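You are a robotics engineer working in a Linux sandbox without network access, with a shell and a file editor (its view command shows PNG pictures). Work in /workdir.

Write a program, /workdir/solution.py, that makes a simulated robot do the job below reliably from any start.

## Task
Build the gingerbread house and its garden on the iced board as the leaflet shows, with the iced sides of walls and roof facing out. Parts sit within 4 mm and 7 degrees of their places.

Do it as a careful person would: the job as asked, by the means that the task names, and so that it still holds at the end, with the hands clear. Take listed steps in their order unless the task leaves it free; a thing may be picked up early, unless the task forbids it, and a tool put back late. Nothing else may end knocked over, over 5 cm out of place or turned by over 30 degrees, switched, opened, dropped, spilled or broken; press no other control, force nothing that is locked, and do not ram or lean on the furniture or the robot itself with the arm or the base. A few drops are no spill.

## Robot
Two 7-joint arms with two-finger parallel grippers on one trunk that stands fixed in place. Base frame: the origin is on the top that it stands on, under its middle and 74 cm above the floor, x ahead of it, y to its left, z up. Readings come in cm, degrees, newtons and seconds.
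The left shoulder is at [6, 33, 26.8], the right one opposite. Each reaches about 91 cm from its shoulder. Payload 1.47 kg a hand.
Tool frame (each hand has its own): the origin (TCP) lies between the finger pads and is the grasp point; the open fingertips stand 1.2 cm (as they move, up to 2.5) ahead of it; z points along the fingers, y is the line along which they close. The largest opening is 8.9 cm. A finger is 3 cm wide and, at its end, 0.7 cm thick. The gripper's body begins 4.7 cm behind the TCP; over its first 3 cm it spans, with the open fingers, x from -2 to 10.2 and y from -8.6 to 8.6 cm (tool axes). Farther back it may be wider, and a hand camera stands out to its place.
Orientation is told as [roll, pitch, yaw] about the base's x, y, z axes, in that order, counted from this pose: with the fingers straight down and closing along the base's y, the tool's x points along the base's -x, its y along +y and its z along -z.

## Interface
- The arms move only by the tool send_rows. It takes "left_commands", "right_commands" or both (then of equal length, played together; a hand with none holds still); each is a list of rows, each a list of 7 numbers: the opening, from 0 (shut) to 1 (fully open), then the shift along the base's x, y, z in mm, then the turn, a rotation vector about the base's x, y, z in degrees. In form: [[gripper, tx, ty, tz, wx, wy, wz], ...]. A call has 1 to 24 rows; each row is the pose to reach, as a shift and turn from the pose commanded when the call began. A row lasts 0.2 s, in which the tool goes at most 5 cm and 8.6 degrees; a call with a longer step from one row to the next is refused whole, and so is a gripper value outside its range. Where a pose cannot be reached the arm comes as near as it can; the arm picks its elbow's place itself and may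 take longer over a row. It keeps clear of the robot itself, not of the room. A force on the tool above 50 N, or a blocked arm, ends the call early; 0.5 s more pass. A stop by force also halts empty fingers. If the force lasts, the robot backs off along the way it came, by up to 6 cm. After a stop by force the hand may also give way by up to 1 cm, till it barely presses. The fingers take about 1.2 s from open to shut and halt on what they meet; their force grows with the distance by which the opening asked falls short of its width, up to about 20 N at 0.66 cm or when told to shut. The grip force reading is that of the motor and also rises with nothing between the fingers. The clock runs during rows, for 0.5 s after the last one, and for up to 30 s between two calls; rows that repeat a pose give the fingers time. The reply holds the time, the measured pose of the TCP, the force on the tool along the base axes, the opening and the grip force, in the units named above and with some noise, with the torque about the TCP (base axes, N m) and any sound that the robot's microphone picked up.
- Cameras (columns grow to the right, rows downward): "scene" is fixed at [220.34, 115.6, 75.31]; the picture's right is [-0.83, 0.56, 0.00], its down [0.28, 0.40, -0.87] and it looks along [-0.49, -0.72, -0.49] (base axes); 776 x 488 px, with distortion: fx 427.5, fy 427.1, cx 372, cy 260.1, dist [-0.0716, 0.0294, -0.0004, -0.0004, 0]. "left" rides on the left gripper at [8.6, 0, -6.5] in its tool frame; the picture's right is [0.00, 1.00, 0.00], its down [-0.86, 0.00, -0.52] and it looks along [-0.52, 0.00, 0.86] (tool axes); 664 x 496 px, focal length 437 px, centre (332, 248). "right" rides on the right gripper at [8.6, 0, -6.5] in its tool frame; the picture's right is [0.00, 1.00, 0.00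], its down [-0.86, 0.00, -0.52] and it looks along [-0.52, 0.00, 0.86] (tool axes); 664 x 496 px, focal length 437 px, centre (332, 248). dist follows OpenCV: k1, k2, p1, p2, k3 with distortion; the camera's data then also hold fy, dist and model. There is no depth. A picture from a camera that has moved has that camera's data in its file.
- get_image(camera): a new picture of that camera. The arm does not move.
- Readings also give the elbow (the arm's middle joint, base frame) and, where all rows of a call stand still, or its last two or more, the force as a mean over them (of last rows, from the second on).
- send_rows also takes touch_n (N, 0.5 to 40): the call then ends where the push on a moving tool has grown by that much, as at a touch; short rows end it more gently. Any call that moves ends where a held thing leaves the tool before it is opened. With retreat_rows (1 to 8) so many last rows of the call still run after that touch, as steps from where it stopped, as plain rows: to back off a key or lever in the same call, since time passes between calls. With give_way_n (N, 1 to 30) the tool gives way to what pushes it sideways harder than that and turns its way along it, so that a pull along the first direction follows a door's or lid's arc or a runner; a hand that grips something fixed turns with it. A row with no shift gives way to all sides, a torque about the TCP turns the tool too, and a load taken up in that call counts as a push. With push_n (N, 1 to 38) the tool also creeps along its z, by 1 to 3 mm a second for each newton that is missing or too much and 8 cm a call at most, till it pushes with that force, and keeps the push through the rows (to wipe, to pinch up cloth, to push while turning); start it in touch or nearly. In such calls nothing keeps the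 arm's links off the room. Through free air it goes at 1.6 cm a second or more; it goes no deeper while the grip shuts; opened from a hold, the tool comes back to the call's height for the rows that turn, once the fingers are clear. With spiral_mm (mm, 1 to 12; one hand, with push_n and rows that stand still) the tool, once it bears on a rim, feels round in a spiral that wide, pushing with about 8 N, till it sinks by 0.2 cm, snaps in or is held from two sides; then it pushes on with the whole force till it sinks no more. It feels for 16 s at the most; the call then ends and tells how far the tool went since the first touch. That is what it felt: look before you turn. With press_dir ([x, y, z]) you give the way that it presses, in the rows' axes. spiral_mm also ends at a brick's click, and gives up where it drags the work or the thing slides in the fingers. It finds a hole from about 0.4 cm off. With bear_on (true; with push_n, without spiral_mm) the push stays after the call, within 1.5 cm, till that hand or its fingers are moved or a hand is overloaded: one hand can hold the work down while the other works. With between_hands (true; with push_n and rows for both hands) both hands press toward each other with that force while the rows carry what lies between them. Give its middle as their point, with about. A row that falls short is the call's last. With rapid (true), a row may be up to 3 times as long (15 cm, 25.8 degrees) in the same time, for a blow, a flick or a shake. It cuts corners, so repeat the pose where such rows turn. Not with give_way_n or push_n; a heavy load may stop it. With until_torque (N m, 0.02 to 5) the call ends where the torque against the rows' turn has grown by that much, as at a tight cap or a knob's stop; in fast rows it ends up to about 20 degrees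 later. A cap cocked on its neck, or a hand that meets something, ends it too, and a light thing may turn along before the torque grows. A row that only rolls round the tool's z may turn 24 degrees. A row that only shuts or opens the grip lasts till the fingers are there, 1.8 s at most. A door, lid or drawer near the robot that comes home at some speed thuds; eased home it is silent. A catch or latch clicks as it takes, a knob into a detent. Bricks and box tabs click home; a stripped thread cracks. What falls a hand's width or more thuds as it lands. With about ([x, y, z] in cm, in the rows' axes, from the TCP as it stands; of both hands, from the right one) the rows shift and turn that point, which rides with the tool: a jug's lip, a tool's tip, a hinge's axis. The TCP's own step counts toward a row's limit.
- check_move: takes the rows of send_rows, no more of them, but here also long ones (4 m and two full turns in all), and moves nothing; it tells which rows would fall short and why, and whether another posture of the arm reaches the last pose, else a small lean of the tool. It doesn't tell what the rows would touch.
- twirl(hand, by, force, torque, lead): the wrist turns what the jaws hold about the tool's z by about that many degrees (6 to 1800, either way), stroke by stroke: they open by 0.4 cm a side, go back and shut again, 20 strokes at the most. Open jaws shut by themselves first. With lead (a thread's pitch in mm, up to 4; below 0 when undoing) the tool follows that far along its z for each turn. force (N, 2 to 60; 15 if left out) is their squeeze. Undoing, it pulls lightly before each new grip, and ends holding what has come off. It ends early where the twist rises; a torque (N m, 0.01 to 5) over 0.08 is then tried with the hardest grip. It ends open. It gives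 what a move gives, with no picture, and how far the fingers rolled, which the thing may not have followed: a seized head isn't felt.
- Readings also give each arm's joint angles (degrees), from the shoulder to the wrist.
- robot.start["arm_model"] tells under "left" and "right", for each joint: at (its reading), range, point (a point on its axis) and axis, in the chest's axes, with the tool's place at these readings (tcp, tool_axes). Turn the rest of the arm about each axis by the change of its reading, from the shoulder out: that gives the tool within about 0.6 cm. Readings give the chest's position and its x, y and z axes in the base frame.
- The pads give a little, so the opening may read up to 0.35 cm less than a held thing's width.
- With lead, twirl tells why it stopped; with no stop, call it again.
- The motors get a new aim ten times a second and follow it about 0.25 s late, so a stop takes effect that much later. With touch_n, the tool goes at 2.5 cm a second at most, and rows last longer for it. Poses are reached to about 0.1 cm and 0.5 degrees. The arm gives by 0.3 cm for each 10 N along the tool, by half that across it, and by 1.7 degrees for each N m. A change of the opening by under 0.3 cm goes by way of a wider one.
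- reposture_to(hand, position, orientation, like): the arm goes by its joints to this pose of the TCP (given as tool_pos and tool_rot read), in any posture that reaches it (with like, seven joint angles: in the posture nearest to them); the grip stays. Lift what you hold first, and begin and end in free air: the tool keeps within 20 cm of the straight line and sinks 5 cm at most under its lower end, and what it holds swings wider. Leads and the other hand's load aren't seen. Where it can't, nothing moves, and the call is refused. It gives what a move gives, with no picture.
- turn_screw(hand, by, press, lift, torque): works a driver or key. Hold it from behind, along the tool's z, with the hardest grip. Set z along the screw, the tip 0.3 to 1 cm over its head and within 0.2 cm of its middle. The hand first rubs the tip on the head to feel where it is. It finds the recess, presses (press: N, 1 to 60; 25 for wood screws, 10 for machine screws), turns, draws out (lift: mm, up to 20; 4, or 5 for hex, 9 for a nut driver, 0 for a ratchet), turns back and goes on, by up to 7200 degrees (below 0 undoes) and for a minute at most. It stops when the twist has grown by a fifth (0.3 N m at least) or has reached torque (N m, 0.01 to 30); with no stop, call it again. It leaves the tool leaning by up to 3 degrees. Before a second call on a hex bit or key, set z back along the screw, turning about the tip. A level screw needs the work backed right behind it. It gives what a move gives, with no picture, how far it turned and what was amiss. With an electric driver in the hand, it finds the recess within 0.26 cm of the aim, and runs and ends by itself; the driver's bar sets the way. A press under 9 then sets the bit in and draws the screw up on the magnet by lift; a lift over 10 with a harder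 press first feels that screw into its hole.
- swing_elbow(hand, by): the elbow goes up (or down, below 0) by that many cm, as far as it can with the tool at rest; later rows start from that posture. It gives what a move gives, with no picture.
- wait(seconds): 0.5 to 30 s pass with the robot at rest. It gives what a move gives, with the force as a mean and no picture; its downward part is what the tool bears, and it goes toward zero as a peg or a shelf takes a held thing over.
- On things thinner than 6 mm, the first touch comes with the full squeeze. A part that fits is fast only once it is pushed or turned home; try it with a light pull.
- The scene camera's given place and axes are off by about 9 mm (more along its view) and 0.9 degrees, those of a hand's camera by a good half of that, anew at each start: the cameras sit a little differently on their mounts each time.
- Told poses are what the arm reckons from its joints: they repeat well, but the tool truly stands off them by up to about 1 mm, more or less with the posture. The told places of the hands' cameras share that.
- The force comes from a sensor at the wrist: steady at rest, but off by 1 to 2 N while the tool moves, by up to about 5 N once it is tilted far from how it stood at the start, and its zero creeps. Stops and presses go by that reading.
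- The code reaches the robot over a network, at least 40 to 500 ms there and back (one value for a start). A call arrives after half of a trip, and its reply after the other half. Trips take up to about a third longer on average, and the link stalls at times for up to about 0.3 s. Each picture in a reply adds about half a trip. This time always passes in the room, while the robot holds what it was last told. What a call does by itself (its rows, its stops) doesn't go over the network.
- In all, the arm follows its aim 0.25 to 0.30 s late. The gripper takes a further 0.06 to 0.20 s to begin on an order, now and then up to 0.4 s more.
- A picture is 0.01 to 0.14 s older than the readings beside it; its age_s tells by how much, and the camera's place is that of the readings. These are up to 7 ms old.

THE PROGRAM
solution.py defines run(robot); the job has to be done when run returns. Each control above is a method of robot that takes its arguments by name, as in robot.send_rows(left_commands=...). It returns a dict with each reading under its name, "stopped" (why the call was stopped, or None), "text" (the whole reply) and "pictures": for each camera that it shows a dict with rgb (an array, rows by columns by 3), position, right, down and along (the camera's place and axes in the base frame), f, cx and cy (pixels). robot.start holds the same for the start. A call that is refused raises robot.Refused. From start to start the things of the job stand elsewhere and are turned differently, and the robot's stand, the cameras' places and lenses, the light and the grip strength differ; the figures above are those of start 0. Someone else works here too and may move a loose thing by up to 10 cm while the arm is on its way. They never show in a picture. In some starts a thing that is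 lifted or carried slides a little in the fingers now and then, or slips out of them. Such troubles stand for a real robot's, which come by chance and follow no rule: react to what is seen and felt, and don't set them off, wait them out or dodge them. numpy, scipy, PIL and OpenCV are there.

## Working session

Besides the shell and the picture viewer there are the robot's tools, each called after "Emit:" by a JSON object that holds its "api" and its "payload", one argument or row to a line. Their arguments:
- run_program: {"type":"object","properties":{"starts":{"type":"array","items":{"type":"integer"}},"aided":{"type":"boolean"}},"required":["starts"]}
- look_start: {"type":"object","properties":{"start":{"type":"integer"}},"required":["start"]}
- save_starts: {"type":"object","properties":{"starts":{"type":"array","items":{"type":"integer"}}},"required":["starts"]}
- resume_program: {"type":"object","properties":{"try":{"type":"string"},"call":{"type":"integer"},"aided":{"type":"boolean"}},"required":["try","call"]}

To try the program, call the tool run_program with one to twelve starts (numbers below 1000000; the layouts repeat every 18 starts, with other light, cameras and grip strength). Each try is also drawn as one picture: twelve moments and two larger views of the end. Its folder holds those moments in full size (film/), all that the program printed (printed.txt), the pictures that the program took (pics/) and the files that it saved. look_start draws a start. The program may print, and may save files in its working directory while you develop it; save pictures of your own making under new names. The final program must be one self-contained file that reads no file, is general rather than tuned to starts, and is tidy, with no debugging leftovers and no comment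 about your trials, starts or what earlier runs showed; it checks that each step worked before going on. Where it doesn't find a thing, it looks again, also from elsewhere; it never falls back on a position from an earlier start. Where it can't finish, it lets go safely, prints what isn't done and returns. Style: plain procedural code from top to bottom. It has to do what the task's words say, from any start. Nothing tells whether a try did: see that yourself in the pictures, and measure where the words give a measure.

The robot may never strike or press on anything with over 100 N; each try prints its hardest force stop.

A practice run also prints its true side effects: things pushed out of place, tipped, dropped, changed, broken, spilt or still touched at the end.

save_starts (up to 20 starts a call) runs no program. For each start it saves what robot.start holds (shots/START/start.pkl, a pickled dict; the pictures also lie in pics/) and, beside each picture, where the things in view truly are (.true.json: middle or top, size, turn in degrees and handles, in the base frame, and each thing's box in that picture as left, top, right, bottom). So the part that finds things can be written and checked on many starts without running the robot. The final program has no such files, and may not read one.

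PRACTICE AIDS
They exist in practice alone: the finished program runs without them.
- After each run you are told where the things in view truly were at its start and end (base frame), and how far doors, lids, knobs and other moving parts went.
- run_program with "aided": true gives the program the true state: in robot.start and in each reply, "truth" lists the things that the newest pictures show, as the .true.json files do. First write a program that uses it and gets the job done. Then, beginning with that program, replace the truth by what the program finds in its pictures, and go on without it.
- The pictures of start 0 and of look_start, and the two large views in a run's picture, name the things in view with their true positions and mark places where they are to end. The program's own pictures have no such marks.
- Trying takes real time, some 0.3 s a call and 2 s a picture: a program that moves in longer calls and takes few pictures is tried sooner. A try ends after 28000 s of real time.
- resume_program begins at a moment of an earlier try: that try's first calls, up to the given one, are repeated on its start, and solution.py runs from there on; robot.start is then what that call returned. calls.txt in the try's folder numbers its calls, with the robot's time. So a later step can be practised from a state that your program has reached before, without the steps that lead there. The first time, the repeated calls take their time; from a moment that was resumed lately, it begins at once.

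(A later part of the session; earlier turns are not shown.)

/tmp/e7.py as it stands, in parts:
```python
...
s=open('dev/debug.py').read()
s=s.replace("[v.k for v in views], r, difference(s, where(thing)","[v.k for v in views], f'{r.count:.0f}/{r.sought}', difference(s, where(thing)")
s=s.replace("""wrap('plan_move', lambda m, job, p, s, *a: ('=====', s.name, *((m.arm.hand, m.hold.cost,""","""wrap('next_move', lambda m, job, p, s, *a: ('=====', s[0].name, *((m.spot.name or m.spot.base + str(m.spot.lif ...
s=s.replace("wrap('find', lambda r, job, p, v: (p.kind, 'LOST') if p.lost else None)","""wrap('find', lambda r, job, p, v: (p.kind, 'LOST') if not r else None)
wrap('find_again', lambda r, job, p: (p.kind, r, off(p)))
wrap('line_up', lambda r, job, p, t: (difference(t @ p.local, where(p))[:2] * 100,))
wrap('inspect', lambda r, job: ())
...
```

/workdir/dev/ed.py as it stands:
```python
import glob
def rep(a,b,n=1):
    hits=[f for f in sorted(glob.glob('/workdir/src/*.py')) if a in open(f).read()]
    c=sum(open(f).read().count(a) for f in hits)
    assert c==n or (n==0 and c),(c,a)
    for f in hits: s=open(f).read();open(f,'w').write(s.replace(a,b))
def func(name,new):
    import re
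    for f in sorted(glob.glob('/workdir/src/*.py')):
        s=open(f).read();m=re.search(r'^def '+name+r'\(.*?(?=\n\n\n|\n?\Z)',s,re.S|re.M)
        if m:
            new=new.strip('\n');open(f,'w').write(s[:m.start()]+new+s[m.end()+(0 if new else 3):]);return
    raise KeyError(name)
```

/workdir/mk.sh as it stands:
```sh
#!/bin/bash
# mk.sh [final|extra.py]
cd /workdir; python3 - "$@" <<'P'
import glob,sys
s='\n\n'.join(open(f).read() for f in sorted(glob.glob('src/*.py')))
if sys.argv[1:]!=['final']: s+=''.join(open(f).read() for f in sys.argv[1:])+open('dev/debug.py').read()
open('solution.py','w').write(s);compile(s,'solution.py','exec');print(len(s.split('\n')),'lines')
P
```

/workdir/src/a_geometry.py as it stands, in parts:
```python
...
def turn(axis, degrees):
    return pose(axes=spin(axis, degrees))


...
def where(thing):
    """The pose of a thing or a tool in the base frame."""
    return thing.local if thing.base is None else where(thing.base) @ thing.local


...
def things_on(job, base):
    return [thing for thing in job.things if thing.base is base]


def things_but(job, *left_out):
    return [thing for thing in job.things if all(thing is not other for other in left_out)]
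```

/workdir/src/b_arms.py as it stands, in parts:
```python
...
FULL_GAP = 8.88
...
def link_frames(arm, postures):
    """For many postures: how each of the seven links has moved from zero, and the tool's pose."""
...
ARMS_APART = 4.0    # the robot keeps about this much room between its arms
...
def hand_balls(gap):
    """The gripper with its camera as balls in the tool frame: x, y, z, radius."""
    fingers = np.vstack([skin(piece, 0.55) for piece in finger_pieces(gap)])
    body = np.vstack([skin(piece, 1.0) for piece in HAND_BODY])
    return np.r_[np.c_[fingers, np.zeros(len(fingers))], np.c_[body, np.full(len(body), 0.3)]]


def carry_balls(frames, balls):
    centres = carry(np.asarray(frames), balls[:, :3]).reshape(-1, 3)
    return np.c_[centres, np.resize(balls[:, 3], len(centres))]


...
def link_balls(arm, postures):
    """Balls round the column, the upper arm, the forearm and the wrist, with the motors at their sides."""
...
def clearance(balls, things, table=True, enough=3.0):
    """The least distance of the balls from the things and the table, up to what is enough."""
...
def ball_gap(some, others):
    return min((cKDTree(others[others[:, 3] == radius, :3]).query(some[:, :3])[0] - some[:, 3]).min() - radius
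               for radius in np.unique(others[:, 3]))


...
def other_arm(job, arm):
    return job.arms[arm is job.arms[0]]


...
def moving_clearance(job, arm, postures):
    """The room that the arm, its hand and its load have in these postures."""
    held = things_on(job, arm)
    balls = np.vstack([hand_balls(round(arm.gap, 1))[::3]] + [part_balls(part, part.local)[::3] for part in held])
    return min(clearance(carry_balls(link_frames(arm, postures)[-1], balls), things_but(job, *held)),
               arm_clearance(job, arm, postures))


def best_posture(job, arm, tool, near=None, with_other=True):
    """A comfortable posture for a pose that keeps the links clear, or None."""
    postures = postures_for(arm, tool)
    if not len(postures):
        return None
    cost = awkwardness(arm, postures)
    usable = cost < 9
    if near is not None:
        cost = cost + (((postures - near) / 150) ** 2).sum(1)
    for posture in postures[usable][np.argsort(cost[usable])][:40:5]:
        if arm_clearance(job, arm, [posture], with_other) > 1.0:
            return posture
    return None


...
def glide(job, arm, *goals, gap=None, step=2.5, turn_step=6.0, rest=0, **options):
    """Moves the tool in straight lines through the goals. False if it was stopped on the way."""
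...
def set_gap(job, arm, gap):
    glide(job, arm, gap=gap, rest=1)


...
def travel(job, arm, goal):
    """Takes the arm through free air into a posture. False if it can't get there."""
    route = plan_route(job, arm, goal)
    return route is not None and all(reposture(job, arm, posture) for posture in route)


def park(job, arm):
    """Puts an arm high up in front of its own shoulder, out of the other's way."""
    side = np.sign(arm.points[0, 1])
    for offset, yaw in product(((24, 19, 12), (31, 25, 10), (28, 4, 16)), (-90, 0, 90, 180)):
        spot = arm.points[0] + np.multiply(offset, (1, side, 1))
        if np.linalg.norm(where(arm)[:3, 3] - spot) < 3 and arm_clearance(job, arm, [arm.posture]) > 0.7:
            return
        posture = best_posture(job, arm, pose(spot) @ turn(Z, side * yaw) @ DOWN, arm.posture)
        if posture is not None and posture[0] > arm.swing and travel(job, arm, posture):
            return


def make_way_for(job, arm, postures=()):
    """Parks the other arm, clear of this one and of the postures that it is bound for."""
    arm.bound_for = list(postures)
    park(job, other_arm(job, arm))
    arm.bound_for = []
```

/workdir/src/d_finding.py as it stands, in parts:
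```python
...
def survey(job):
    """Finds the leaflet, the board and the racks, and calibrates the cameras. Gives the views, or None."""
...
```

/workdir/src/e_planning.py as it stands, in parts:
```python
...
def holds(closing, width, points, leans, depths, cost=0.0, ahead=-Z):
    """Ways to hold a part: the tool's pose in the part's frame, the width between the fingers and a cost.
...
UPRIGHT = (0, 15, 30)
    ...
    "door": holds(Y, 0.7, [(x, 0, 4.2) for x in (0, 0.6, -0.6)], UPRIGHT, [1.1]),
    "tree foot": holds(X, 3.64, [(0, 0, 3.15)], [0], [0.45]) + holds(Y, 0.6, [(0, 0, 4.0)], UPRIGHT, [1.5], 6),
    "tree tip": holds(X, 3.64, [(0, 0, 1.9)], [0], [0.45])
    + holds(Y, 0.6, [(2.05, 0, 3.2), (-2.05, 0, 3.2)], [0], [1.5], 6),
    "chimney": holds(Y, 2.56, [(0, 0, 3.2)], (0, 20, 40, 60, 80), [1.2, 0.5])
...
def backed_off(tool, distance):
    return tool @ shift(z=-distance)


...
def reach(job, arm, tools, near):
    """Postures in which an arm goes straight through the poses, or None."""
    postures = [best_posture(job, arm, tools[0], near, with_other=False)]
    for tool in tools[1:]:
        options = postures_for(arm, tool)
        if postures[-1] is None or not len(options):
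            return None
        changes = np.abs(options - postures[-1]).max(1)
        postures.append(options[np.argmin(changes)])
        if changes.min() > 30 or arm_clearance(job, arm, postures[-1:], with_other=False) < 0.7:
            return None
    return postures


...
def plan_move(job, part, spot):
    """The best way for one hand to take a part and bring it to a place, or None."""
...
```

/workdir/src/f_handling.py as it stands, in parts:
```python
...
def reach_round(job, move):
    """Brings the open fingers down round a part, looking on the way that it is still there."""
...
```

```bash
cd /workdir && ls dev/e*.py; cat dev/ebase.py; ls -d runs/01[1-7]*; for r in runs/015_* runs/017_*; do echo == $r; head -c 2200 $r/printed.txt; done | head -90
```

```text
dev/e1.py
dev/e2.py
dev/e20.py
dev/e21.py
dev/e22.py
dev/e23.py
dev/e3.py
dev/e4.py
dev/e5.py
dev/e6.py
dev/ebase.py
dev/ed.py
def setup(robot):
    global job,left,right,R
    job=restored(robot);left,right=job.arms;R={}
    sr=robot.send_rows
    def s2(**k):
        r=sr(**k);R['r']=r;R['crash']=R.get('crash') or 'crash' in r['text'];return r
    robot.send_rows=s2
    for a in job.arms: park(job,a)
def goto(arm,kind,i):
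    part=[p for p in job.things if p.kind==kind][i];R['crash']=False
    for h in sorted(HOLDS[kind],key=lambda h:h.cost):
        T=where(part)@h.tool
        q=T[2,2]<-.9 and room_for_hand(job,part,T,h.width)[1]>0.1 and reach(job,arm,[backed_off(T,6),T],arm.posture)
        if q: break
    travel(job,arm,q[0]);still_there(job,take_picture(job,arm),part);T=where(part)@h.tool
    glide(job,arm,backed_off(T,4),gap=h.width+1.4,rest=1);glide(job,arm,T,step=.8);arm.T=T;arm.w=h.width
def rows(gs,offs=None,arms=None,**k):
    offs=[np.eye(4)]*len(gs) if offs is None else offs if isinstance(offs,list) else [offs]*len(gs)
    c={a.hand+'_commands':[[float(np.clip((a.w+g)/FULL_GAP,0,1))]+(difference(where(a),a.T@o)*(10,10,10,1,1,1)).tolist() for g,o in zip(gs,offs)] for a in arms or job.arms}
    note_readings(job,job.robot.send_rows(**c,**k));return R['r']
def still(gs,arms=None,**k):
    note_readings(job,job.robot.send_rows(**{a.hand+'_commands':[[float(np.clip((a.w+g)/FULL_GAP,0,1)),0,0,0,0,0,0] for g in gs] for a in arms or job.arms},**k));return R['r']
def report(out):
    with open('grip.txt','w') as f:
        for n,o in out.items(): f.write(f"{n:10s} L "+' '.join(f'{x[0]:.0f}' for x in o)+'  R '+' '.join(f'{x[1]:.0f}' for x in o)+'\n')
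runs/011_start1
runs/012_start1
runs/013_start1
runs/013_start4
runs/013_start5
runs/013_start9
runs/014_start1
runs/015_start1
runs/016_start12
runs/016_start4
runs/016_start5
runs/016_start9
runs/017_start1
== runs/015_start1
[474 822s/1535 p1] END
== runs/017_start1
small steps 2.05>2.04/0.7 2.00>2.04/0.7 1.95>1.96/1.2 1.90>1.96/0.7 1.85>1.84/1.3 1.80>1.84/0.7 1.75>1.72/1.3 1.70>1.72/0.7 1.65>1.72/0.7 1.60>1.6/1.2 1.55>1.6/0.7
small moving 2.05>2.12/0.8 2.00>2.0/1.2 1.95>2.0/0.7 1.90>1.88/1.2 1.85>1.88/0.7 1.80>1.88/0.7 1.75>1.72/1.3 1.70>1.72/0.7 1.65>1.72/0.7 1.60>1.6/1.3 1.55>1.6/0.7
ramp 4 0.50>0.4/1.5 0.53>0.52/1.4 0.56>0.48/1.7 0.59>0.56/1.8 0.62>0.6/1.8 0.65>0.56/1.8 0.68>0.64/1.6 0.71>0.76/1.6 0.74>0.8/1.7 0.77>2.16/1.6 0.80>0.92/1.2 0.83>1.0/1.1
ramp 10 0.50>0.4/1.9 0.53>0.52/2.0 0.56>0.64/2.1 0.59>0.6/1.7 0.62>0.72/1.3 0.65>0.64/1.4 0.68>0.76/1.3 0.71>0.8/1.1 0.74>0.84/1.5 0.77>0.84/1.0 0.80>0.88/1.1 0.83>0.92/0.9
ramp 20 0.50>0.44/1.4 0.53>0.6/1.2 0.56>0.64/1.2 0.59>0.76/1.1 0.62>0.6/0.9 0.65>0.56/1.3 0.68>0.72/1.1 0.71>0.88/1.0 0.74>0.8/0.7 0.77>0.8/1.4 0.80>1.0/0.7 0.83>1.0/1.0
direct 0.50>0.56/1.1 0.51>0.56/1.1 0.52>0.52/1.1 0.53>0.48/1.1 0.54>0.56/1.1 0.55>0.52/1.1 0.56>0.64/1.2 0.57>0.48/1.1 0.58>0.52/1.1 0.59>0.68/1.1 0.60>0.56/1.1 0.61>0.52/1.1 0.62>0.68/1.1 0.63>0.56/1.1 0.64>0.72/1.1 0.65>0.64/1.1 0.66>0.68/1.1 0.67>0.56/1.1 0.68>0.72/1.1 0.69>0.68/1.1 0.70>0.76/1.1 0.71>0.72/1.1
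same 0.62>0.6/1.1 0.62>0.64/1.2 0.62>0.68/1.1 0.62>0.56/1.1 0.62>0.56/1.1 0.62>0.52/1.2 0.62>0.64/1.1 0.62>0.68/1.1 0.62>0.6/1.1 0.62>0.56/1.1 0.62>0.56/1.1 0.62>0.72/1.1
caught 0.62>0.64/1.1 0.62>0.68/1.3 0.62>0.52/1.1 0.62>0.68/1.1 0.62>0.6/1.3 0.62>0.56/1.3 0.62>0.56/1.3 0.62>0.52/1.3 0.62>0.68/1.3 0.62>0.6/1.5 0.62>0.52/1.4 0.62>0.64/1.3 0.62>0.72/1.5 0.62>0.52/1.5 0.62>0.72/1.5 0.62>0.52/1.6 0.62>0.6/1.5 0.62>0.68/1.5
[200 356s/327 p-1] END
```

```bash
cd /workdir && cat > /tmp/p.py <<'E'
exec(open('dev/ed.py').read())
rep('''    "tree foot": holds(X, 3.64, [(0, 0, 3.15)], [0], [0.45]) + holds(Y, 0.6, [(0, 0, 4.0)], UPRIGHT, [1.5], 6),
    "tree tip": holds(X, 3.64, [(0, 0, 1.9)], [0], [0.45])
    + holds(Y, 0.6, [(2.05, 0, 3.2), (-2.05, 0, 3.2)], [0], [1.5], 6),''','''    "tree foot": holds(Y, 0.6, [(0, 0, 4.0)], UPRIGHT, [1.5]),
    "tree tip": holds(Y, 0.6, [(2.05, 0, 3.2), (-2.05, 0, 3.2)], [0], [1.5]),''')
func('arm_clearance','''
def arm_clearance(job, arm, postures, other_postures):
    """The room that the links have toward the things, the hand toward its column, and all toward the other arm."""
    other, coarse = other_arm(job, arm), hand_balls(FULL_GAP)[::25] + (0, 0, 0, 1)
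    column, upper, fore, wrist = link_balls(arm, postures)
    hand = carry_balls(link_frames(arm, postures)[-1], coarse)
    others = link_balls(other, other_postures or [other.posture])
    others = others + [carry_balls(link_frames(other, other_postures)[-1], coarse)] if other_postures else others[:1]
    return min(clearance(np.r_[upper, fore, wrist], things_but(job, *things_on(job, arm))),
               ball_gap(np.r_[hand, wrist], column),
               ball_gap(np.r_[hand, wrist, fore, upper], np.vstack(others)) - ARMS_APART)


def claimed(arm):
    """The postures that an arm is in or bound for."""
    return [arm.posture] + arm.bound_for
''')
rep('''               arm_clearance(job, arm, postures))''','''               arm_clearance(job, arm, postures, [other_arm(job, arm).posture]))''')
rep('''        if arm_clearance(job, arm, [posture], with_other) > 1.0:''','''        if arm_clearance(job, arm, [posture], claimed(other_arm(job, arm)) if with_other else []) > 1.0:''')
rep('''arm_clearance(job, arm, postures[-1:], with_other=False)''','''arm_clearance(job, arm, postures[-1:], [])''')
rep('''    side = np.sign(arm.points[0, 1])
    for offset, yaw''','''    side = np.sign(arm.points[0, 1])
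    clear = arm_clearance(job, arm, [arm.posture], claimed(other_arm(job, arm))) > 0.7
    for offset, yaw''')
rep('''        if np.linalg.norm(where(arm)[:3, 3] - spot) < 3 and arm_clearance(job, arm, [arm.posture]) > 0.7:''','''        if clear and np.linalg.norm(where(arm)[:3, 3] - spot) < 3:''')
E
python3 /tmp/p.py; cat > dev/e24.py <<'E'

def build(job, steps):
    survey(job); robot = job.robot; out = open('grip.txt', 'w')
    sr = robot.send_rows; R = {}
    def s2(**k):
        r = sr(**k); R['crash'] = R.get('crash') or 'crash' in r['text']; return r
    robot.send_rows = s2
    for kind, i, yaw in (('tree foot', 0, 6), ('tree foot', 1, 9), ('tree tip', 0, 5), ('tree tip', 1, 0), ('wall', 0, 3), ('wall', 1, 0)):
        part = [p for p in job.things if p.kind == kind][i]; R['crash'] = False
        move = plan_move(job, part, [s for s in steps if s.kind == kind][0]); arm = move.arm
        make_way_for(job, arm, move.first); travel(job, arm, move.first[0]); reach_round(job, move)
        glide(job, arm, where(arm) @ turn(Z, yaw)); out.write(f'{kind} yaw {yaw} {arm.hand}\n')
        for asked in (0.635, 0.615, 0.604, 0.595, 0.58, 0.56):
            o = []
            for k in range((20 if yaw == 0 else 8) if asked == 0.604 else 4):
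                set_gap(job, arm, asked); o.append(f'{arm.gap*100:.0f}/{arm.squeeze:.1f}'); set_gap(job, arm, 2 - 0.07 * (k % 5))
                if R['crash']: break
            out.write(f'  {asked} ' + ' '.join(o) + (' CRASH' if R['crash'] else '') + '\n')
            if R['crash']: break
        glide(job, arm, backed_off(where(arm), 8))
    out.close()
E
./mk.sh dev/e24.py; python3 dev/lint.py
```

```text
1995 lines
unused []
long [1886, 1894]
```

Emit:
{"api": "run_program", "payload": {
  "starts": [15,10],
  "aided": true
}}

```text
start 15: the program ran to its end; ended at 624 s after 432 calls; force stops 0; side effects: gh side0 broken; gh tree a0 broken; picture: runs/027_start15/film.png
truly, at the start (base frame, cm): iced board middle [48.3, 6.4, 0.9], turned 83.0 degrees; gable with doorway middle [45.0, -32.3, 6.2], turned 98.0 degrees; gable with window middle [37.6, -33.4, 6.2], turned 98.0 degrees; red door cookie middle [45.0, 39.5, 3.2], turned 90.0 degrees; chimney cookie middle [55.1, 52.1, 2.1], turned 79.0 degrees; side wall cookie middle [52.9, -31.1, 3.8], turned 98.0 degrees; roof cookie middle [42.9, -18.4, 4.4], turned 98.0 degrees; tree cookie with a foot middle [44.5, 26.5, 3.6], turned 90.0 degrees; tree cookie with a tip middle [38.5, 26.5, 3.8], turned 90.0 degrees; candy cane middle [62.6, 35.3, 0.5], turned 11.0 degrees; side wall cookie middle [50.9, -17.2, 3.8], turned 98.0 degrees; roof cookie middle [35.5, -19.5, 4.4], turned 98.0 degrees; tree cookie with a foot middle [44.5, 33.0, 3.6], turned 90.0 degrees; tree cookie with a tip middle [38.5, 33.0, 3.8], turned 90.0 degrees; candy cane middle [21.5, 36.9, 0.5], turned -79.0 degrees; gumdrop middle [53.5, 33.0, 3.3], turned 90.0 degrees
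truly, at the end (base frame, cm): iced board middle [48.3, 6.4, 0.9], turned 83.0 degrees; gable with doorway middle [45.0, -32.3, 6.2], turned 98.0 degrees; gable with window middle [37.6, -33.4, 6.2], turned 98.0 degrees; red door cookie middle [45.1, 39.5, 3.2], turned 90.0 degrees; chimney cookie middle [55.1, 52.1, 2.1], turned 79.0 degrees; side wall cookie middle [954.9, -405.2, -6070.8], turned 97.0 degrees; roof cookie middle [42.9, -18.4, 4.4], turned 98.0 degrees; tree cookie with a foot middle [954.8, -1005.2, -6071.0], turned 86.0 degrees; tree cookie with a tip middle [38.5, 26.6, 3.8], turned 89.0 degrees; candy cane middle [62.6, 35.3, 0.5], turned 11.0 degrees; side wall cookie middle [50.8, -17.3, 3.8], turned 98.0 degrees; roof cookie middle [35.5, -19.5, 4.4], turned 98.0 degrees; tree cookie with a foot middle [44.5, 33.0, 3.6], turned 88.0 degrees; tree cookie with a tip middle [38.5, 33.1, 3.8], turned 89.0 degrees; candy cane middle [21.5, 36.9, 0.5], turned -79.0 degrees; gumdrop middle [53.5, 33.0, 3.3], turned 90.0 degrees
Not done: gable with the window, left wall, right wall, gable with the doorway, door, left roof, right roof, chimney, left tree foot, right tree foot, left tree tip, right tree tip, left candy cane, right candy cane, gumdrop 1, gumdrop 2, gumdrop 3, gumdrop 4
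[432 624s/798 p22] END

start 10: the program ran to its end; ended at 718 s after 476 calls; force stops 0; side effects: none; picture: runs/027_start10/film.png
truly, at the start (base frame, cm): iced board middle [41.7, -3.0, 0.9], turned 92.0 degrees; gable with doorway middle [41.3, -41.5, 6.2], turned 88.0 degrees; gable with window middle [33.8, -41.2, 6.2], turned 88.0 degrees; red door cookie middle [44.2, 37.0, 3.2], turned 76.0 degrees; chimney cookie middle [31.7, 42.3, 1.9], turned -54.0 degrees; side wall cookie middle [49.3, -41.9, 3.8], turned 88.0 degrees; roof cookie middle [41.9, -27.5, 4.4], turned 88.0 degrees; tree cookie with a foot middle [40.6, 24.5, 3.6], turned 76.0 degrees; tree cookie with a tip middle [34.7, 25.9, 3.8], turned 76.0 degrees; candy cane middle [59.9, 8.2, 0.5], turned -73.0 degrees; side wall cookie middle [49.9, -27.9, 3.8], turned 88.0 degrees; roof cookie middle [34.4, -27.2, 4.4], turned 88.0 degrees; tree cookie with a foot middle [42.1, 30.8, 3.6], turned 76.0 degrees; tree cookie with a tip middle [36.3, 32.2, 3.8], turned 76.0 degrees; candy cane middle [30.5, 34.4, 0.5], turned -41.0 degrees; gumdrop middle [50.9, 28.6, 3.3], turned 76.0 degrees
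truly, at the end (base frame, cm): iced board middle [41.7, -3.0, 0.9], turned 92.0 degrees; gable with doorway middle [41.3, -41.5, 6.2], turned 88.0 degrees; gable with window middle [33.8, -41.2, 6.2], turned 88.0 degrees; red door cookie middle [44.1, 37.0, 3.2], turned 75.0 degrees; chimney cookie middle [31.7, 42.3, 1.9], turned -54.0 degrees; side wall cookie middle [49.3, -41.8, 3.8], turned 87.0 degrees; roof cookie middle [41.9, -27.5, 4.4], turned 88.0 degrees; tree cookie with a foot middle [40.3, 24.6, 3.6], turned 73.0 degrees; tree cookie with a tip middle [34.5, 26.1, 3.8], turned 74.0 degrees; candy cane middle [59.9, 8.2, 0.5], turned -73.0 degrees; side wall cookie middle [49.9, -27.9, 3.8], turned 88.0 degrees; roof cookie middle [34.4, -27.2, 4.4], turned 88.0 degrees; tree cookie with a foot middle [42.0, 30.9, 3.6], turned 73.0 degrees; tree cookie with a tip middle [36.1, 32.4, 3.8], turned 75.0 degrees; candy cane middle [30.5, 34.4, 0.5], turned -41.0 degrees; gumdrop middle [50.7, 28.5, 3.3], turned 75.0 degrees
Not done: gable with the window, left wall, right wall, gable with the doorway, door, left roof, right roof, chimney, left tree foot, right tree foot, left tree tip, right tree tip, left candy cane, right candy cane, gumdrop 1, gumdrop 2, gumdrop 3, gumdrop 4
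[476 718s/850 p22] END
```

```bash
cd /workdir; cat runs/027_start15/grip.txt runs/027_start10/grip.txt
```

```text
tree foot yaw 6 left
  0.635 82/3.4 66/18.2 74/3.2 82/2.6
  0.615 74/3.5 82/3.2 70/18.5 74/3.0
  0.604 70/19.3 74/3.1 66/19.8 74/3.1 74/3.1 66/19.5 74/3.5 74/2.4
  0.595 70/19.4 74/3.5 82/2.9 70/10.9
  0.58 74/3.0 66/19.8 74/3.3 66/20.6
  0.56 74/3.2 66/20.4 74/3.7 74/3.5 CRASH
tree foot yaw 9 left
  0.635 94/6.2 94/4.7 90/8.0 94/5.7
  0.615 90/8.0 94/5.9 90/9.1 94/5.8
  0.604 86/15.5 86/15.9 86/16.3 94/5.4 90/7.9 94/5.9 86/16.5 86/16.0
  0.595 86/16.7 86/16.5 86/16.3 86/15.5
  0.58 90/8.6 86/17.4 86/17.7 90/9.1
  0.56 86/17.9 90/8.9 86/17.6 86/17.2
tree tip yaw 5 left
  0.635 70/1.7 70/2.4 70/2.8 70/2.6
  0.615 70/2.4 70/3.5 70/3.1 70/3.6
  0.604 70/2.8 70/3.0 70/3.3 70/3.3 70/2.9 70/3.5 70/3.6 70/3.2
  0.595 70/2.9 70/2.8 70/3.4 70/3.2
  0.58 70/3.5 70/3.2 70/3.2 70/2.9
  0.56 70/4.3 66/3.8 70/3.8 70/3.8
tree tip yaw 0 left
  0.635 59/1.0 59/0.3 59/0.1 59/0.1
  0.615 62/0.1 66/0.1 59/0.7 59/0.0
  0.604 59/0.2 62/0.1 62/0.2 59/1.6 59/0.3 59/0.1 62/0.0 66/0.1 59/1.4 59/0.5 59/0.1 62/0.1 66/0.0 59/1.1 59/0.3 59/0.0 62/0.0 66/0.1 59/0.6 59/0.1
  0.595 59/0.1 59/0.2 62/0.0 59/2.8
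  0.58 59/0.1 59/0.0 59/0.1 62/0.0
  0.56 59/3.1 59/0.3 59/0.1 59/0.1
wall yaw 3 right
  0.635 82/4.3 51/0.2 CRASH
wall yaw 0 right
  0.635 70/0.4 66/2.0 70/3.3 70/3.3
  0.615 66/2.9 66/3.7 66/3.7 70/3.3
  0.604 70/4.1 70/3.0 66/3.3 66/3.4 70/3.6 66/3.5 66/2.9 66/2.9 70/3.7 70/3.1 70/3.5 70/3.4 66/3.0 70/2.8 70/2.9 70/3.3 70/2.9 70/3.5 66/2.9 66/3.1
  0.595 66/3.7 70/3.4 66/3.2 66/2.7
  0.58 70/3.1 66/3.4 70/3.1 70/3.5
  0.56 66/3.2 70/3.3 66/2.8 66/3.4
tree foot yaw 6 left
  0.635 76/3.5 76/2.3 68/15.6 76/2.5
  0.615 68/15.5 76/2.0 68/14.6 76/2.0
  0.604 68/15.5 76/1.8 68/14.9 76/2.5 68/15.0 76/2.2 68/15.1 76/2.5
  0.595 68/15.4 76/2.2 68/15.2 76/2.2
  0.58 68/15.0 68/15.2 76/2.1 68/16.4
  0.56 68/15.5 68/15.4 68/15.0 68/15.5
tree foot yaw 9 left
  0.635 86/4.7 86/3.6 79/12.3 86/4.0
  0.615 79/11.9 86/3.1 86/4.7 79/13.8
  0.604 79/12.3 79/13.1 79/13.2 83/13.1 79/12.6 79/13.0 86/3.1 79/13.2
  0.595 79/13.6 83/5.6 86/4.4 79/13.5
  0.58 79/14.0 79/12.7 79/13.4 79/12.6
  0.56 79/13.5 79/13.5 79/12.6 79/13.5
tree tip yaw 5 left
  0.635 72/1.1 72/2.4 68/1.7 68/2.0
  0.615 68/1.8 68/2.6 68/1.8 68/2.2
  0.604 68/2.6 68/3.3 68/2.5 68/3.1 68/2.8 68/3.3 68/2.2 68/15.5
  0.595 68/1.7 68/2.3 68/2.2 68/3.3
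  0.58 68/2.8 68/2.8 68/3.2 68/2.9
  0.56 68/3.0 68/3.4 68/3.0 68/2.8
tree tip yaw 0 left
  0.635 68/0.1 61/0.0 61/0.1 65/0.1
  0.615 65/0.0 61/1.4 61/0.0 61/0.1
  0.604 65/0.0 65/0.1 61/1.2 61/0.5 61/0.1 65/0.0 65/0.2 61/0.6 61/0.2 61/0.1 65/0.1 65/0.1 61/0.8 61/0.1 61/0.0 65/0.0 65/0.1 61/1.7 61/0.1 61/0.1
  0.595 65/0.1 65/0.0 61/1.9 61/0.3
  0.58 61/0.0 65/0.1 65/0.1 61/1.1
  0.56 61/0.5 61/0.1 65/0.0 61/2.4
wall yaw 3 right
  0.635 76/13.9 79/4.5 76/13.9 79/3.9
  0.615 76/14.2 79/4.7 76/14.0 79/3.8
  0.604 76/13.3 79/4.3 76/14.2 79/4.8 76/14.2 79/4.2 76/13.7 79/4.7
  0.595 79/4.9 76/14.3 79/4.0 79/14.0
  0.58 79/3.9 79/4.6 79/14.1 79/4.8
  0.56 79/4.8 79/6.1 79/5.5 79/6.1
wall yaw 0 right
  0.635 72/0.1 72/1.2 72/2.1 72/2.0
  0.615 72/2.4 72/2.3 72/2.0 72/2.2
  0.604 72/1.9 72/2.0 72/2.2 72/2.5 72/2.1 72/2.1 72/1.5 72/1.8 72/1.6 72/2.0 72/2.0 72/2.1 72/2.3 72/1.9 72/2.4 72/2.6 72/2.1 72/1.9 72/2.1 72/2.1
  0.595 72/2.1 72/2.3 72/2.1 72/1.9
  0.58 72/2.0 72/2.1 72/2.3 72/2.0
  0.56 72/2.7 72/1.9 72/1.9 72/2.0
```

```bash
cd /workdir && ls && cat mk.sh && wc -l src/*.py dev/debug.py && ls runs | tail -30
```

```text
dev
mk.sh
pics
runs
shots
solution.py
src
start0
v
#!/bin/bash
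# mk.sh [final|extra.py]
cd /workdir; python3 - "$@" <<'P'
import glob,sys
s='\n\n'.join(open(f).read() for f in sorted(glob.glob('src/*.py')))
if sys.argv[1:]!=['final']: s+=''.join(open(f).read() for f in sys.argv[1:])+open('dev/debug.py').read()
open('solution.py','w').write(s);compile(s,'solution.py','exec');print(len(s.split('\n')),'lines')
P
  277 src/a_geometry.py
  341 src/b_arms.py
  426 src/c_vision.py
  278 src/d_finding.py
  209 src/e_planning.py
  194 src/f_handling.py
  141 src/g_job.py
   95 dev/debug.py
 1961 total
023_start10
023_start11
023_start14
023_start15
023_start16
023_start17
023_start2
023_start3
023_start6
023_start7
023_start8
024_start0
024_start10
024_start11
024_start14
024_start15
024_start16
024_start17
024_start2
024_start3
024_start6
024_start7
024_start8
025_start8
026_start14
026_start15
026_start2
026_start8
027_start10
027_start15
```

```bash
cd /workdir && cat src/f_handling.py
```

```text
# ---------------------------------------------------------------- taking a part

def steady_squeeze(job, arm):
    readings = [arm.squeeze]
    for _ in range(2):
        note_readings(job, job.robot.wait(seconds=0.5))
        readings.append(arm.squeeze)
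    return np.mean(readings)


def holding(job, arm):
    return arm.gap > arm.held_width - 0.35 and (arm.squeeze > 1.0 or steady_squeeze(job, arm) > 0.5)


def grip(job, move):
    """Closes the fingers just enough to hold a part. True if they hold it.

    On a thin part the gripper may give its full squeeze, which breaks a cookie, unless the opening
    asked is barely less than the part. Where the fingers stop varies, so this takes several goes.
    """
    arm, width, most = move.arm, move.hold.width, 10
    if move.part.kind == "cane":
        goes, most = [(0.45, 3.0)] * 2, np.inf
    elif width < 0.65:
        goes = zip(np.linspace(0.01, 0.025, 30), np.linspace(1.9, 0.4, 30).clip(1.1))
    elif width < 1.3:
        goes = zip(np.linspace(0.06, 0.09, 8), np.linspace(2.2, 1.3, 8))
    else:
        goes = zip((0.18, 0.22, 0.26), (2.5, 2.5, 1.5))
    for k, (short_by, enough) in enumerate(goes):
        set_gap(job, arm, width - short_by)
        if enough - 0.6 < arm.squeeze < most and enough < steady_squeeze(job, arm) < most:
            return abs(arm.gap - width) < 0.3
        set_gap(job, arm, max(move.gap - 0.07 * (k % 5), width + 0.5))
    return False


def still_there(job, view, part):
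    """Refines the record of a part from a view just above it. False if it is no longer there."""
    if part.base is not None:
        fit_deck(job, [view], part.base)
    if in_slot(part):
        seen = agreement(job, [view], [part], 4)
        return seen.share > 0.4 or seen.sought < 15
    before = where(part)
    if part.kind == "cane" and before[2, 2] > 0.95:
        seen = fit(job, [view], part, (0.03, 0.03, 0.01, 3, 3, 6), (12, 8, 5, 3), pivot=Z)
    else:
        seen = fit(job, [view], part, (0.3, 0.3, 0.005, 0.02, 0.02, 5 * ("gumdrop" not in part.kind)), (10, 6, 4, 3))
    return seen.share > 0.45 and close_to(before, where(part), 0.6, 12, part.shape.middle)


def reach_round(job, move):
    """Brings the open fingers down round a part, looking on the way that it is still there."""
    arm, part, hold = move.arm, move.part, move.hold
    glide(job, arm, backed_off(where(part) @ hold.tool, 6), gap=move.gap + 2, rest=1)
    if not still_there(job, take_picture(job, arm), part):
        return False
    tool = where(part) @ hold.tool
    glide(job, arm, backed_off(tool, 5), gap=move.gap, rest=1)
    if glide(job, arm, backed_off(tool, 0.6), step=0.35, touch_n=4):
        glide(job, arm, tool, step=0.12, touch_n=3)
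    if not close_to(where(arm), tool, 0.25, 2):
        return False
    if in_slot(part):
        return True
    seen = agreement(job, [take_picture(job, arm)], [part], 4)
    return seen.share > 0.3 or seen.sought < 15


def take(job, move):
    """Picks up a part and lifts it clear. True if the hand then holds it."""
    arm, part, hold = move.arm, move.part, move.hold
    make_way_for(job, arm, move.first + move.last)
    if not travel(job, arm, move.first[0]):
        return False
    if not (reach_round(job, move) and grip(job, move)):
        set_gap(job, arm, max(arm.asked_gap, move.gap))
        glide(job, arm, tool_at(arm, move.first[0]))
        part.lost = True
        return False
    planned, pads = inverse(hold.tool), hold.tool[:3, 3]
    way_out = where(part)[:3, 2] if where(part)[2, 2] > 0.95 else Z
    offset = difference(planned, inverse(where(arm)) @ where(part), pads)
    part.base, part.local, part.place = arm, nudged(planned, offset * (1, 0, 1, 0, 1, 0), pads), None
    arm.held_width = hold.width
    glide(job, arm, *(pose(height * way_out) @ where(arm) for height in (0.7, 1.5, 6)), step=1.2)
    return True


# ---------------------------------------------------------------- placing a part

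FEELING_ROUND = 0.07 * np.array([(0, 0), (0, 0), (0, 1), (0, -1), (1, 0), (-1, 0), (1, 1), (-1, -1), (1, -1), (-1, 1),
                                 (0, 2), (0, -2), (2, 0), (-2, 0)])


def watch(job, move):
    """Brings the other hand's camera to where it sees the held part from its flat side."""
    arm, part = move.arm, move.part
    hand = SimpleNamespace(shape=hand_shape(round(arm.gap, 1)), base=arm, local=np.eye(4))

    def worth(eye):
        facing = abs(eye[:3, 2] @ where(arm)[:3, 1])
        return 16 * min(share_in_sight(job, eye, part, [hand]), 0.3) + 12 * min(facing, 0.8)

    arm.bound_for = move.last
    view = look_at(job, other_arm(job, arm), middle_of(part) - 3 * Z, (29, 23, 38, 48), (55, 45, 65), worth)
    arm.bound_for = []
    return view


def measure_hold(job, views, part):
    """Finds how a part sits in the fingers. It is taken to have slid only where that fits clearly better."""
    axes, known, pads = where(part.base)[:3, :3], where(part), point_of(inverse(part.local), Z)
    plain = fit(job, views, part, (0.12, 0, 0.05, 0, 0.7, 0), (6, 4, 3), axes=axes)
    best, least, leeway = part.local, plain.count + 6, np.array([0.4, 0, 0.4, 0, 6, 0])
    for start in (known, search(evidence(job, views, part), part.shape, [known], 2 * leeway, axes)[0][1]):
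        note_pose(part, start, part.base)
        result = fit(job, views, part, leeway * (0.4, 0, 0.4, 0, 1, 0), (10, 6, 4, 3), axes=axes, pivot=pads)
        if result.count > least and result.share > max(plain.share + 0.1, 0.5):
            best, least = part.local, result.count + 3
    part.local = best


def aim(job, move, views):
    """Measures the place and how the part sits in the fingers. Gives the tool's pose at the place."""
    base = job.large[move.spot.base]
    fit_deck(job, views[:1], base)
    for view in views[1:]:
        align(job, view, base)
    measure_hold(job, views, move.part)
    return where(base) @ move.target @ inverse(move.part.local)


def line_up(job, part, tool):
    """Brings the held part exactly over its place; the arm moves in steps of a millimetre, so it takes a few goes."""
    for tolerance in np.linspace(0.03, 0.08, 8):
        glide(job, part.base, tool, step=0.3, touch_n=3)
        if np.hypot(*difference(where(part), tool @ part.local)[:2]) < tolerance:
            return


def push_home(job, move, tool):
    """Lowers the part into its place until it bears. True if the hand got down, False if it met the rim."""
    arm, lift = move.arm, move.spot.lift
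    glide(job, arm, shift(z=move.hover) @ tool)
    if not glide(job, arm, shift(z=lift + 0.5) @ tool, step=0.4, touch_n=3):
        return False
    line_up(job, move.part, shift(z=lift + 0.25) @ tool)
    for force in (1.2, 2.0, 3.0):
        glide(job, arm, at_height(where(arm), tool[2, 3] - 0.15), step=0.1, touch_n=force)
        if not 0.2 < where(arm)[2, 3] - tool[2, 3] < lift - 0.35:
            break
    return where(arm)[2, 3] - tool[2, 3] < 0.3


def insert(job, move, views):
    """Fits the held part into its place, measuring anew from above after each miss. True once it is in."""
    arm, part, above, doubted = move.arm, move.part, where(move.arm), None
    for along, aside in FEELING_ROUND:
        tool, held = aim(job, move, views), part.local
        if room_for_hand(job, part, tool, move.hold.width)[1] < -0.15:
            return False
        across = unit(tool[:3, 1] * (1, 1, 0))
        if push_home(job, move, pose(along * np.cross(across, Z) + aside * across) @ tool) and holding(job, arm):
            seen = aim(job, move, look_anew(job, views)) if doubted is None else doubted
            part.local, doubted = held, tool
            if close_to(seen @ held, tool @ held, 0.35, 5, part.shape.middle):
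                return True
        glide(job, arm, at_height(where(arm), tool[2, 3] + move.hover), above, step=1.2)
        if not holding(job, arm):
            return False
        views = look_anew(job, views)
    return False


def put(job, move):
    """Carries the held part to its place, fits it and lets go. True if it went home."""
    arm, part, home = move.arm, move.part, False
    if holding(job, arm) and travel(job, arm, move.last[0]) and holding(job, arm):
        views = [view for view in (watch(job, move), take_picture(job, arm))[::-1] if view is not None]
        home = insert(job, move, views)
    if home:
        set_gap(job, arm, move.release)
        part.base = job.large[move.spot.base]
        part.local = min(move.spot.poses, key=lambda frame: sum(apart(frame, move.target)))
        glide(job, arm, backed_off(where(arm), 2.5), step=0.3)
        glide(job, arm, backed_off(where(arm), 5))
        move.views = look_anew(job, views)
    elif not holding(job, arm):
        note_pose(part, resting(part.shape, middle_of(part), turn(X, 90), 0), None)
        part.lost = True
    make_way_for(job, arm)
    return home
```

```bash
cd /workdir && cat src/g_job.py
```

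```text
# ---------------------------------------------------------------- the job

def carry_out(job, move):
    done = (in_hand(move.part) or take(job, move)) and put(job, move)
    if not done:
        move.part.failed_holds.append(move.hold)
    return done


def at_place(job, part, spot):
    """Whether the record of a part lies within the task's limits of a place."""
    local = inverse(where(job.board)) @ where(part)
    if "gumdrop" in part.kind:
        return close_to(local, spot.poses[0], 0.4, 180, part.shape.middle) and local[2, 2] > np.cos(np.radians(7))
    return any(close_to(local, frame, 0.4, 7, part.shape.middle) for frame in spot.poses)


def seen_at(job, part, spot, views):
    known = part.local
    for view in views:
        align(job, view, job.board)
    right = fit(job, views, part, (0.1, 0.1, 0.1, 1.5, 1.5, 2)).share > 0.4 and at_place(job, part, spot)
    part.local = known
    return right


def sits_right(job, part, spot, views):
    """Checks in the views that a part sits at its place; in doubt, it takes a closer look."""
    known, right = part.local, seen_at(job, part, spot, views)
    if not right:
        views = look_closely(job, part) or views
        right = seen_at(job, part, spot, views)
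    if not right:
        present = likeness(evidence(job, views, part), part.shape, where(part)[None])[0] > -0.05
        found = pin_down(job, views, part)
        right = at_place(job, part, spot) if found else present
        part.lost = not (found or present)
    if right:
        part.local, part.place = known, spot
    else:
        note_pose(part, where(part), None)
        part.place = None
    return right


def next_move(job, parts, goals):
    """The next move toward bringing one of the parts to one of the goals, or None."""
    for part in parts:
        part.lost = part.lost and not find_again(job, part)
        if part.lost:
            return None
    parts = [part for part in parts if in_hand(part)] or [part for part in parts if not in_slot(part)] or parts
    return next(filter(None, (plan(job, part, goals) for plan in (first_move, plan_way) for part in parts)), None)


def fill(job, spot):
    """Does one step of the leaflet. True once the part is seen to sit at its place."""
    parts = [part for part in job.things if part.kind == spot.kind and part.place is None]
    goals, stuck = [spot], False
    for _ in range(10):
        move = next_move(job, parts, goals)
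        if move is None and stuck:
            break
        goals, stuck = [spot], move is None
        if stuck:
            for part in parts:
                part.lost = not any(map(in_hand, parts))
        elif carry_out(job, move):
            if move.spot is spot and sits_right(job, move.part, spot, move.views):
                return True
        elif in_hand(move.part):
            goals = lay_bys(move.part) if spot.kind == "cane" else stands(move.part)
    return False


def filled(job, spot):
    return any(thing.place is spot for thing in job.things)


def clear_off_board(job, part):
    """Takes a stray part off the board."""
    for _ in range(4):
        corners = carry(inverse(where(job.board)) @ where(part), part.shape.corners)
        if not in_hand(part) and not (np.abs(corners) < (12.5, 9.5, 15)).all(1).any():
            return
        move = next_move(job, [part], lay_bys(part) if part.kind == "cane" else stands(part))
        if move is None:
            return
        carry_out(job, move)


def inspect(job):
    """Looks over the finished work, and takes each part that has left its place off the list."""
    views = look_closely(job, job.board, (40, 48))
    for view in views:
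        align(job, view, job.board)
    for part in things_on(job, job.board):
        seen = agreement(job, views, [part], 4)
        if seen.sought >= 30 and seen.share < 0.3:
            sits_right(job, part, part.place, views)


def build(job, steps):
    views = survey(job) or survey(job)
    if views is None:
        return
    loose = [add_thing(job, kind, NOWHERE) for kind in ("chimney", "cane", "cane")]
    for part in loose:
        part.lost = not find(job, part, views)
    for part in loose:
        clear_off_board(job, part)
    for _ in range(2):
        if not all(filled(job, spot) or fill(job, spot) for spot in steps):
            return
        inspect(job)
        if all(filled(job, spot) for spot in steps):
            return


def set_down(job, part):
    """Leaves a held part on a rack."""
    arm, move = part.base, first_move(job, part, lay_bys(part) + stands(part))
    if move is None or not put(job, move):
        glide(job, arm, at_height(where(arm), 2.5), step=0.3, touch_n=2)
        set_gap(job, arm, arm.held_width + 0.9)
        glide(job, arm, backed_off(where(arm), 7), step=0.5)


def run(robot):
    job = SimpleNamespace(robot=robot, arms=[load_arm(robot.start, hand) for hand in ("left", "right")],
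                          things=[], large={})
    note_readings(job, robot.start)
    add_thing(job, "trunk", np.eye(4))
    steps = leaflet_steps()
    build(job, steps)
    for part in filter(in_hand, job.things):
        set_down(job, part)
    for arm in job.arms:
        park(job, arm)
    left = [spot.name for spot in steps if not filled(job, spot)]
    print("Not done: " + ", ".join(left) if left else "The house and its garden are built.")
```

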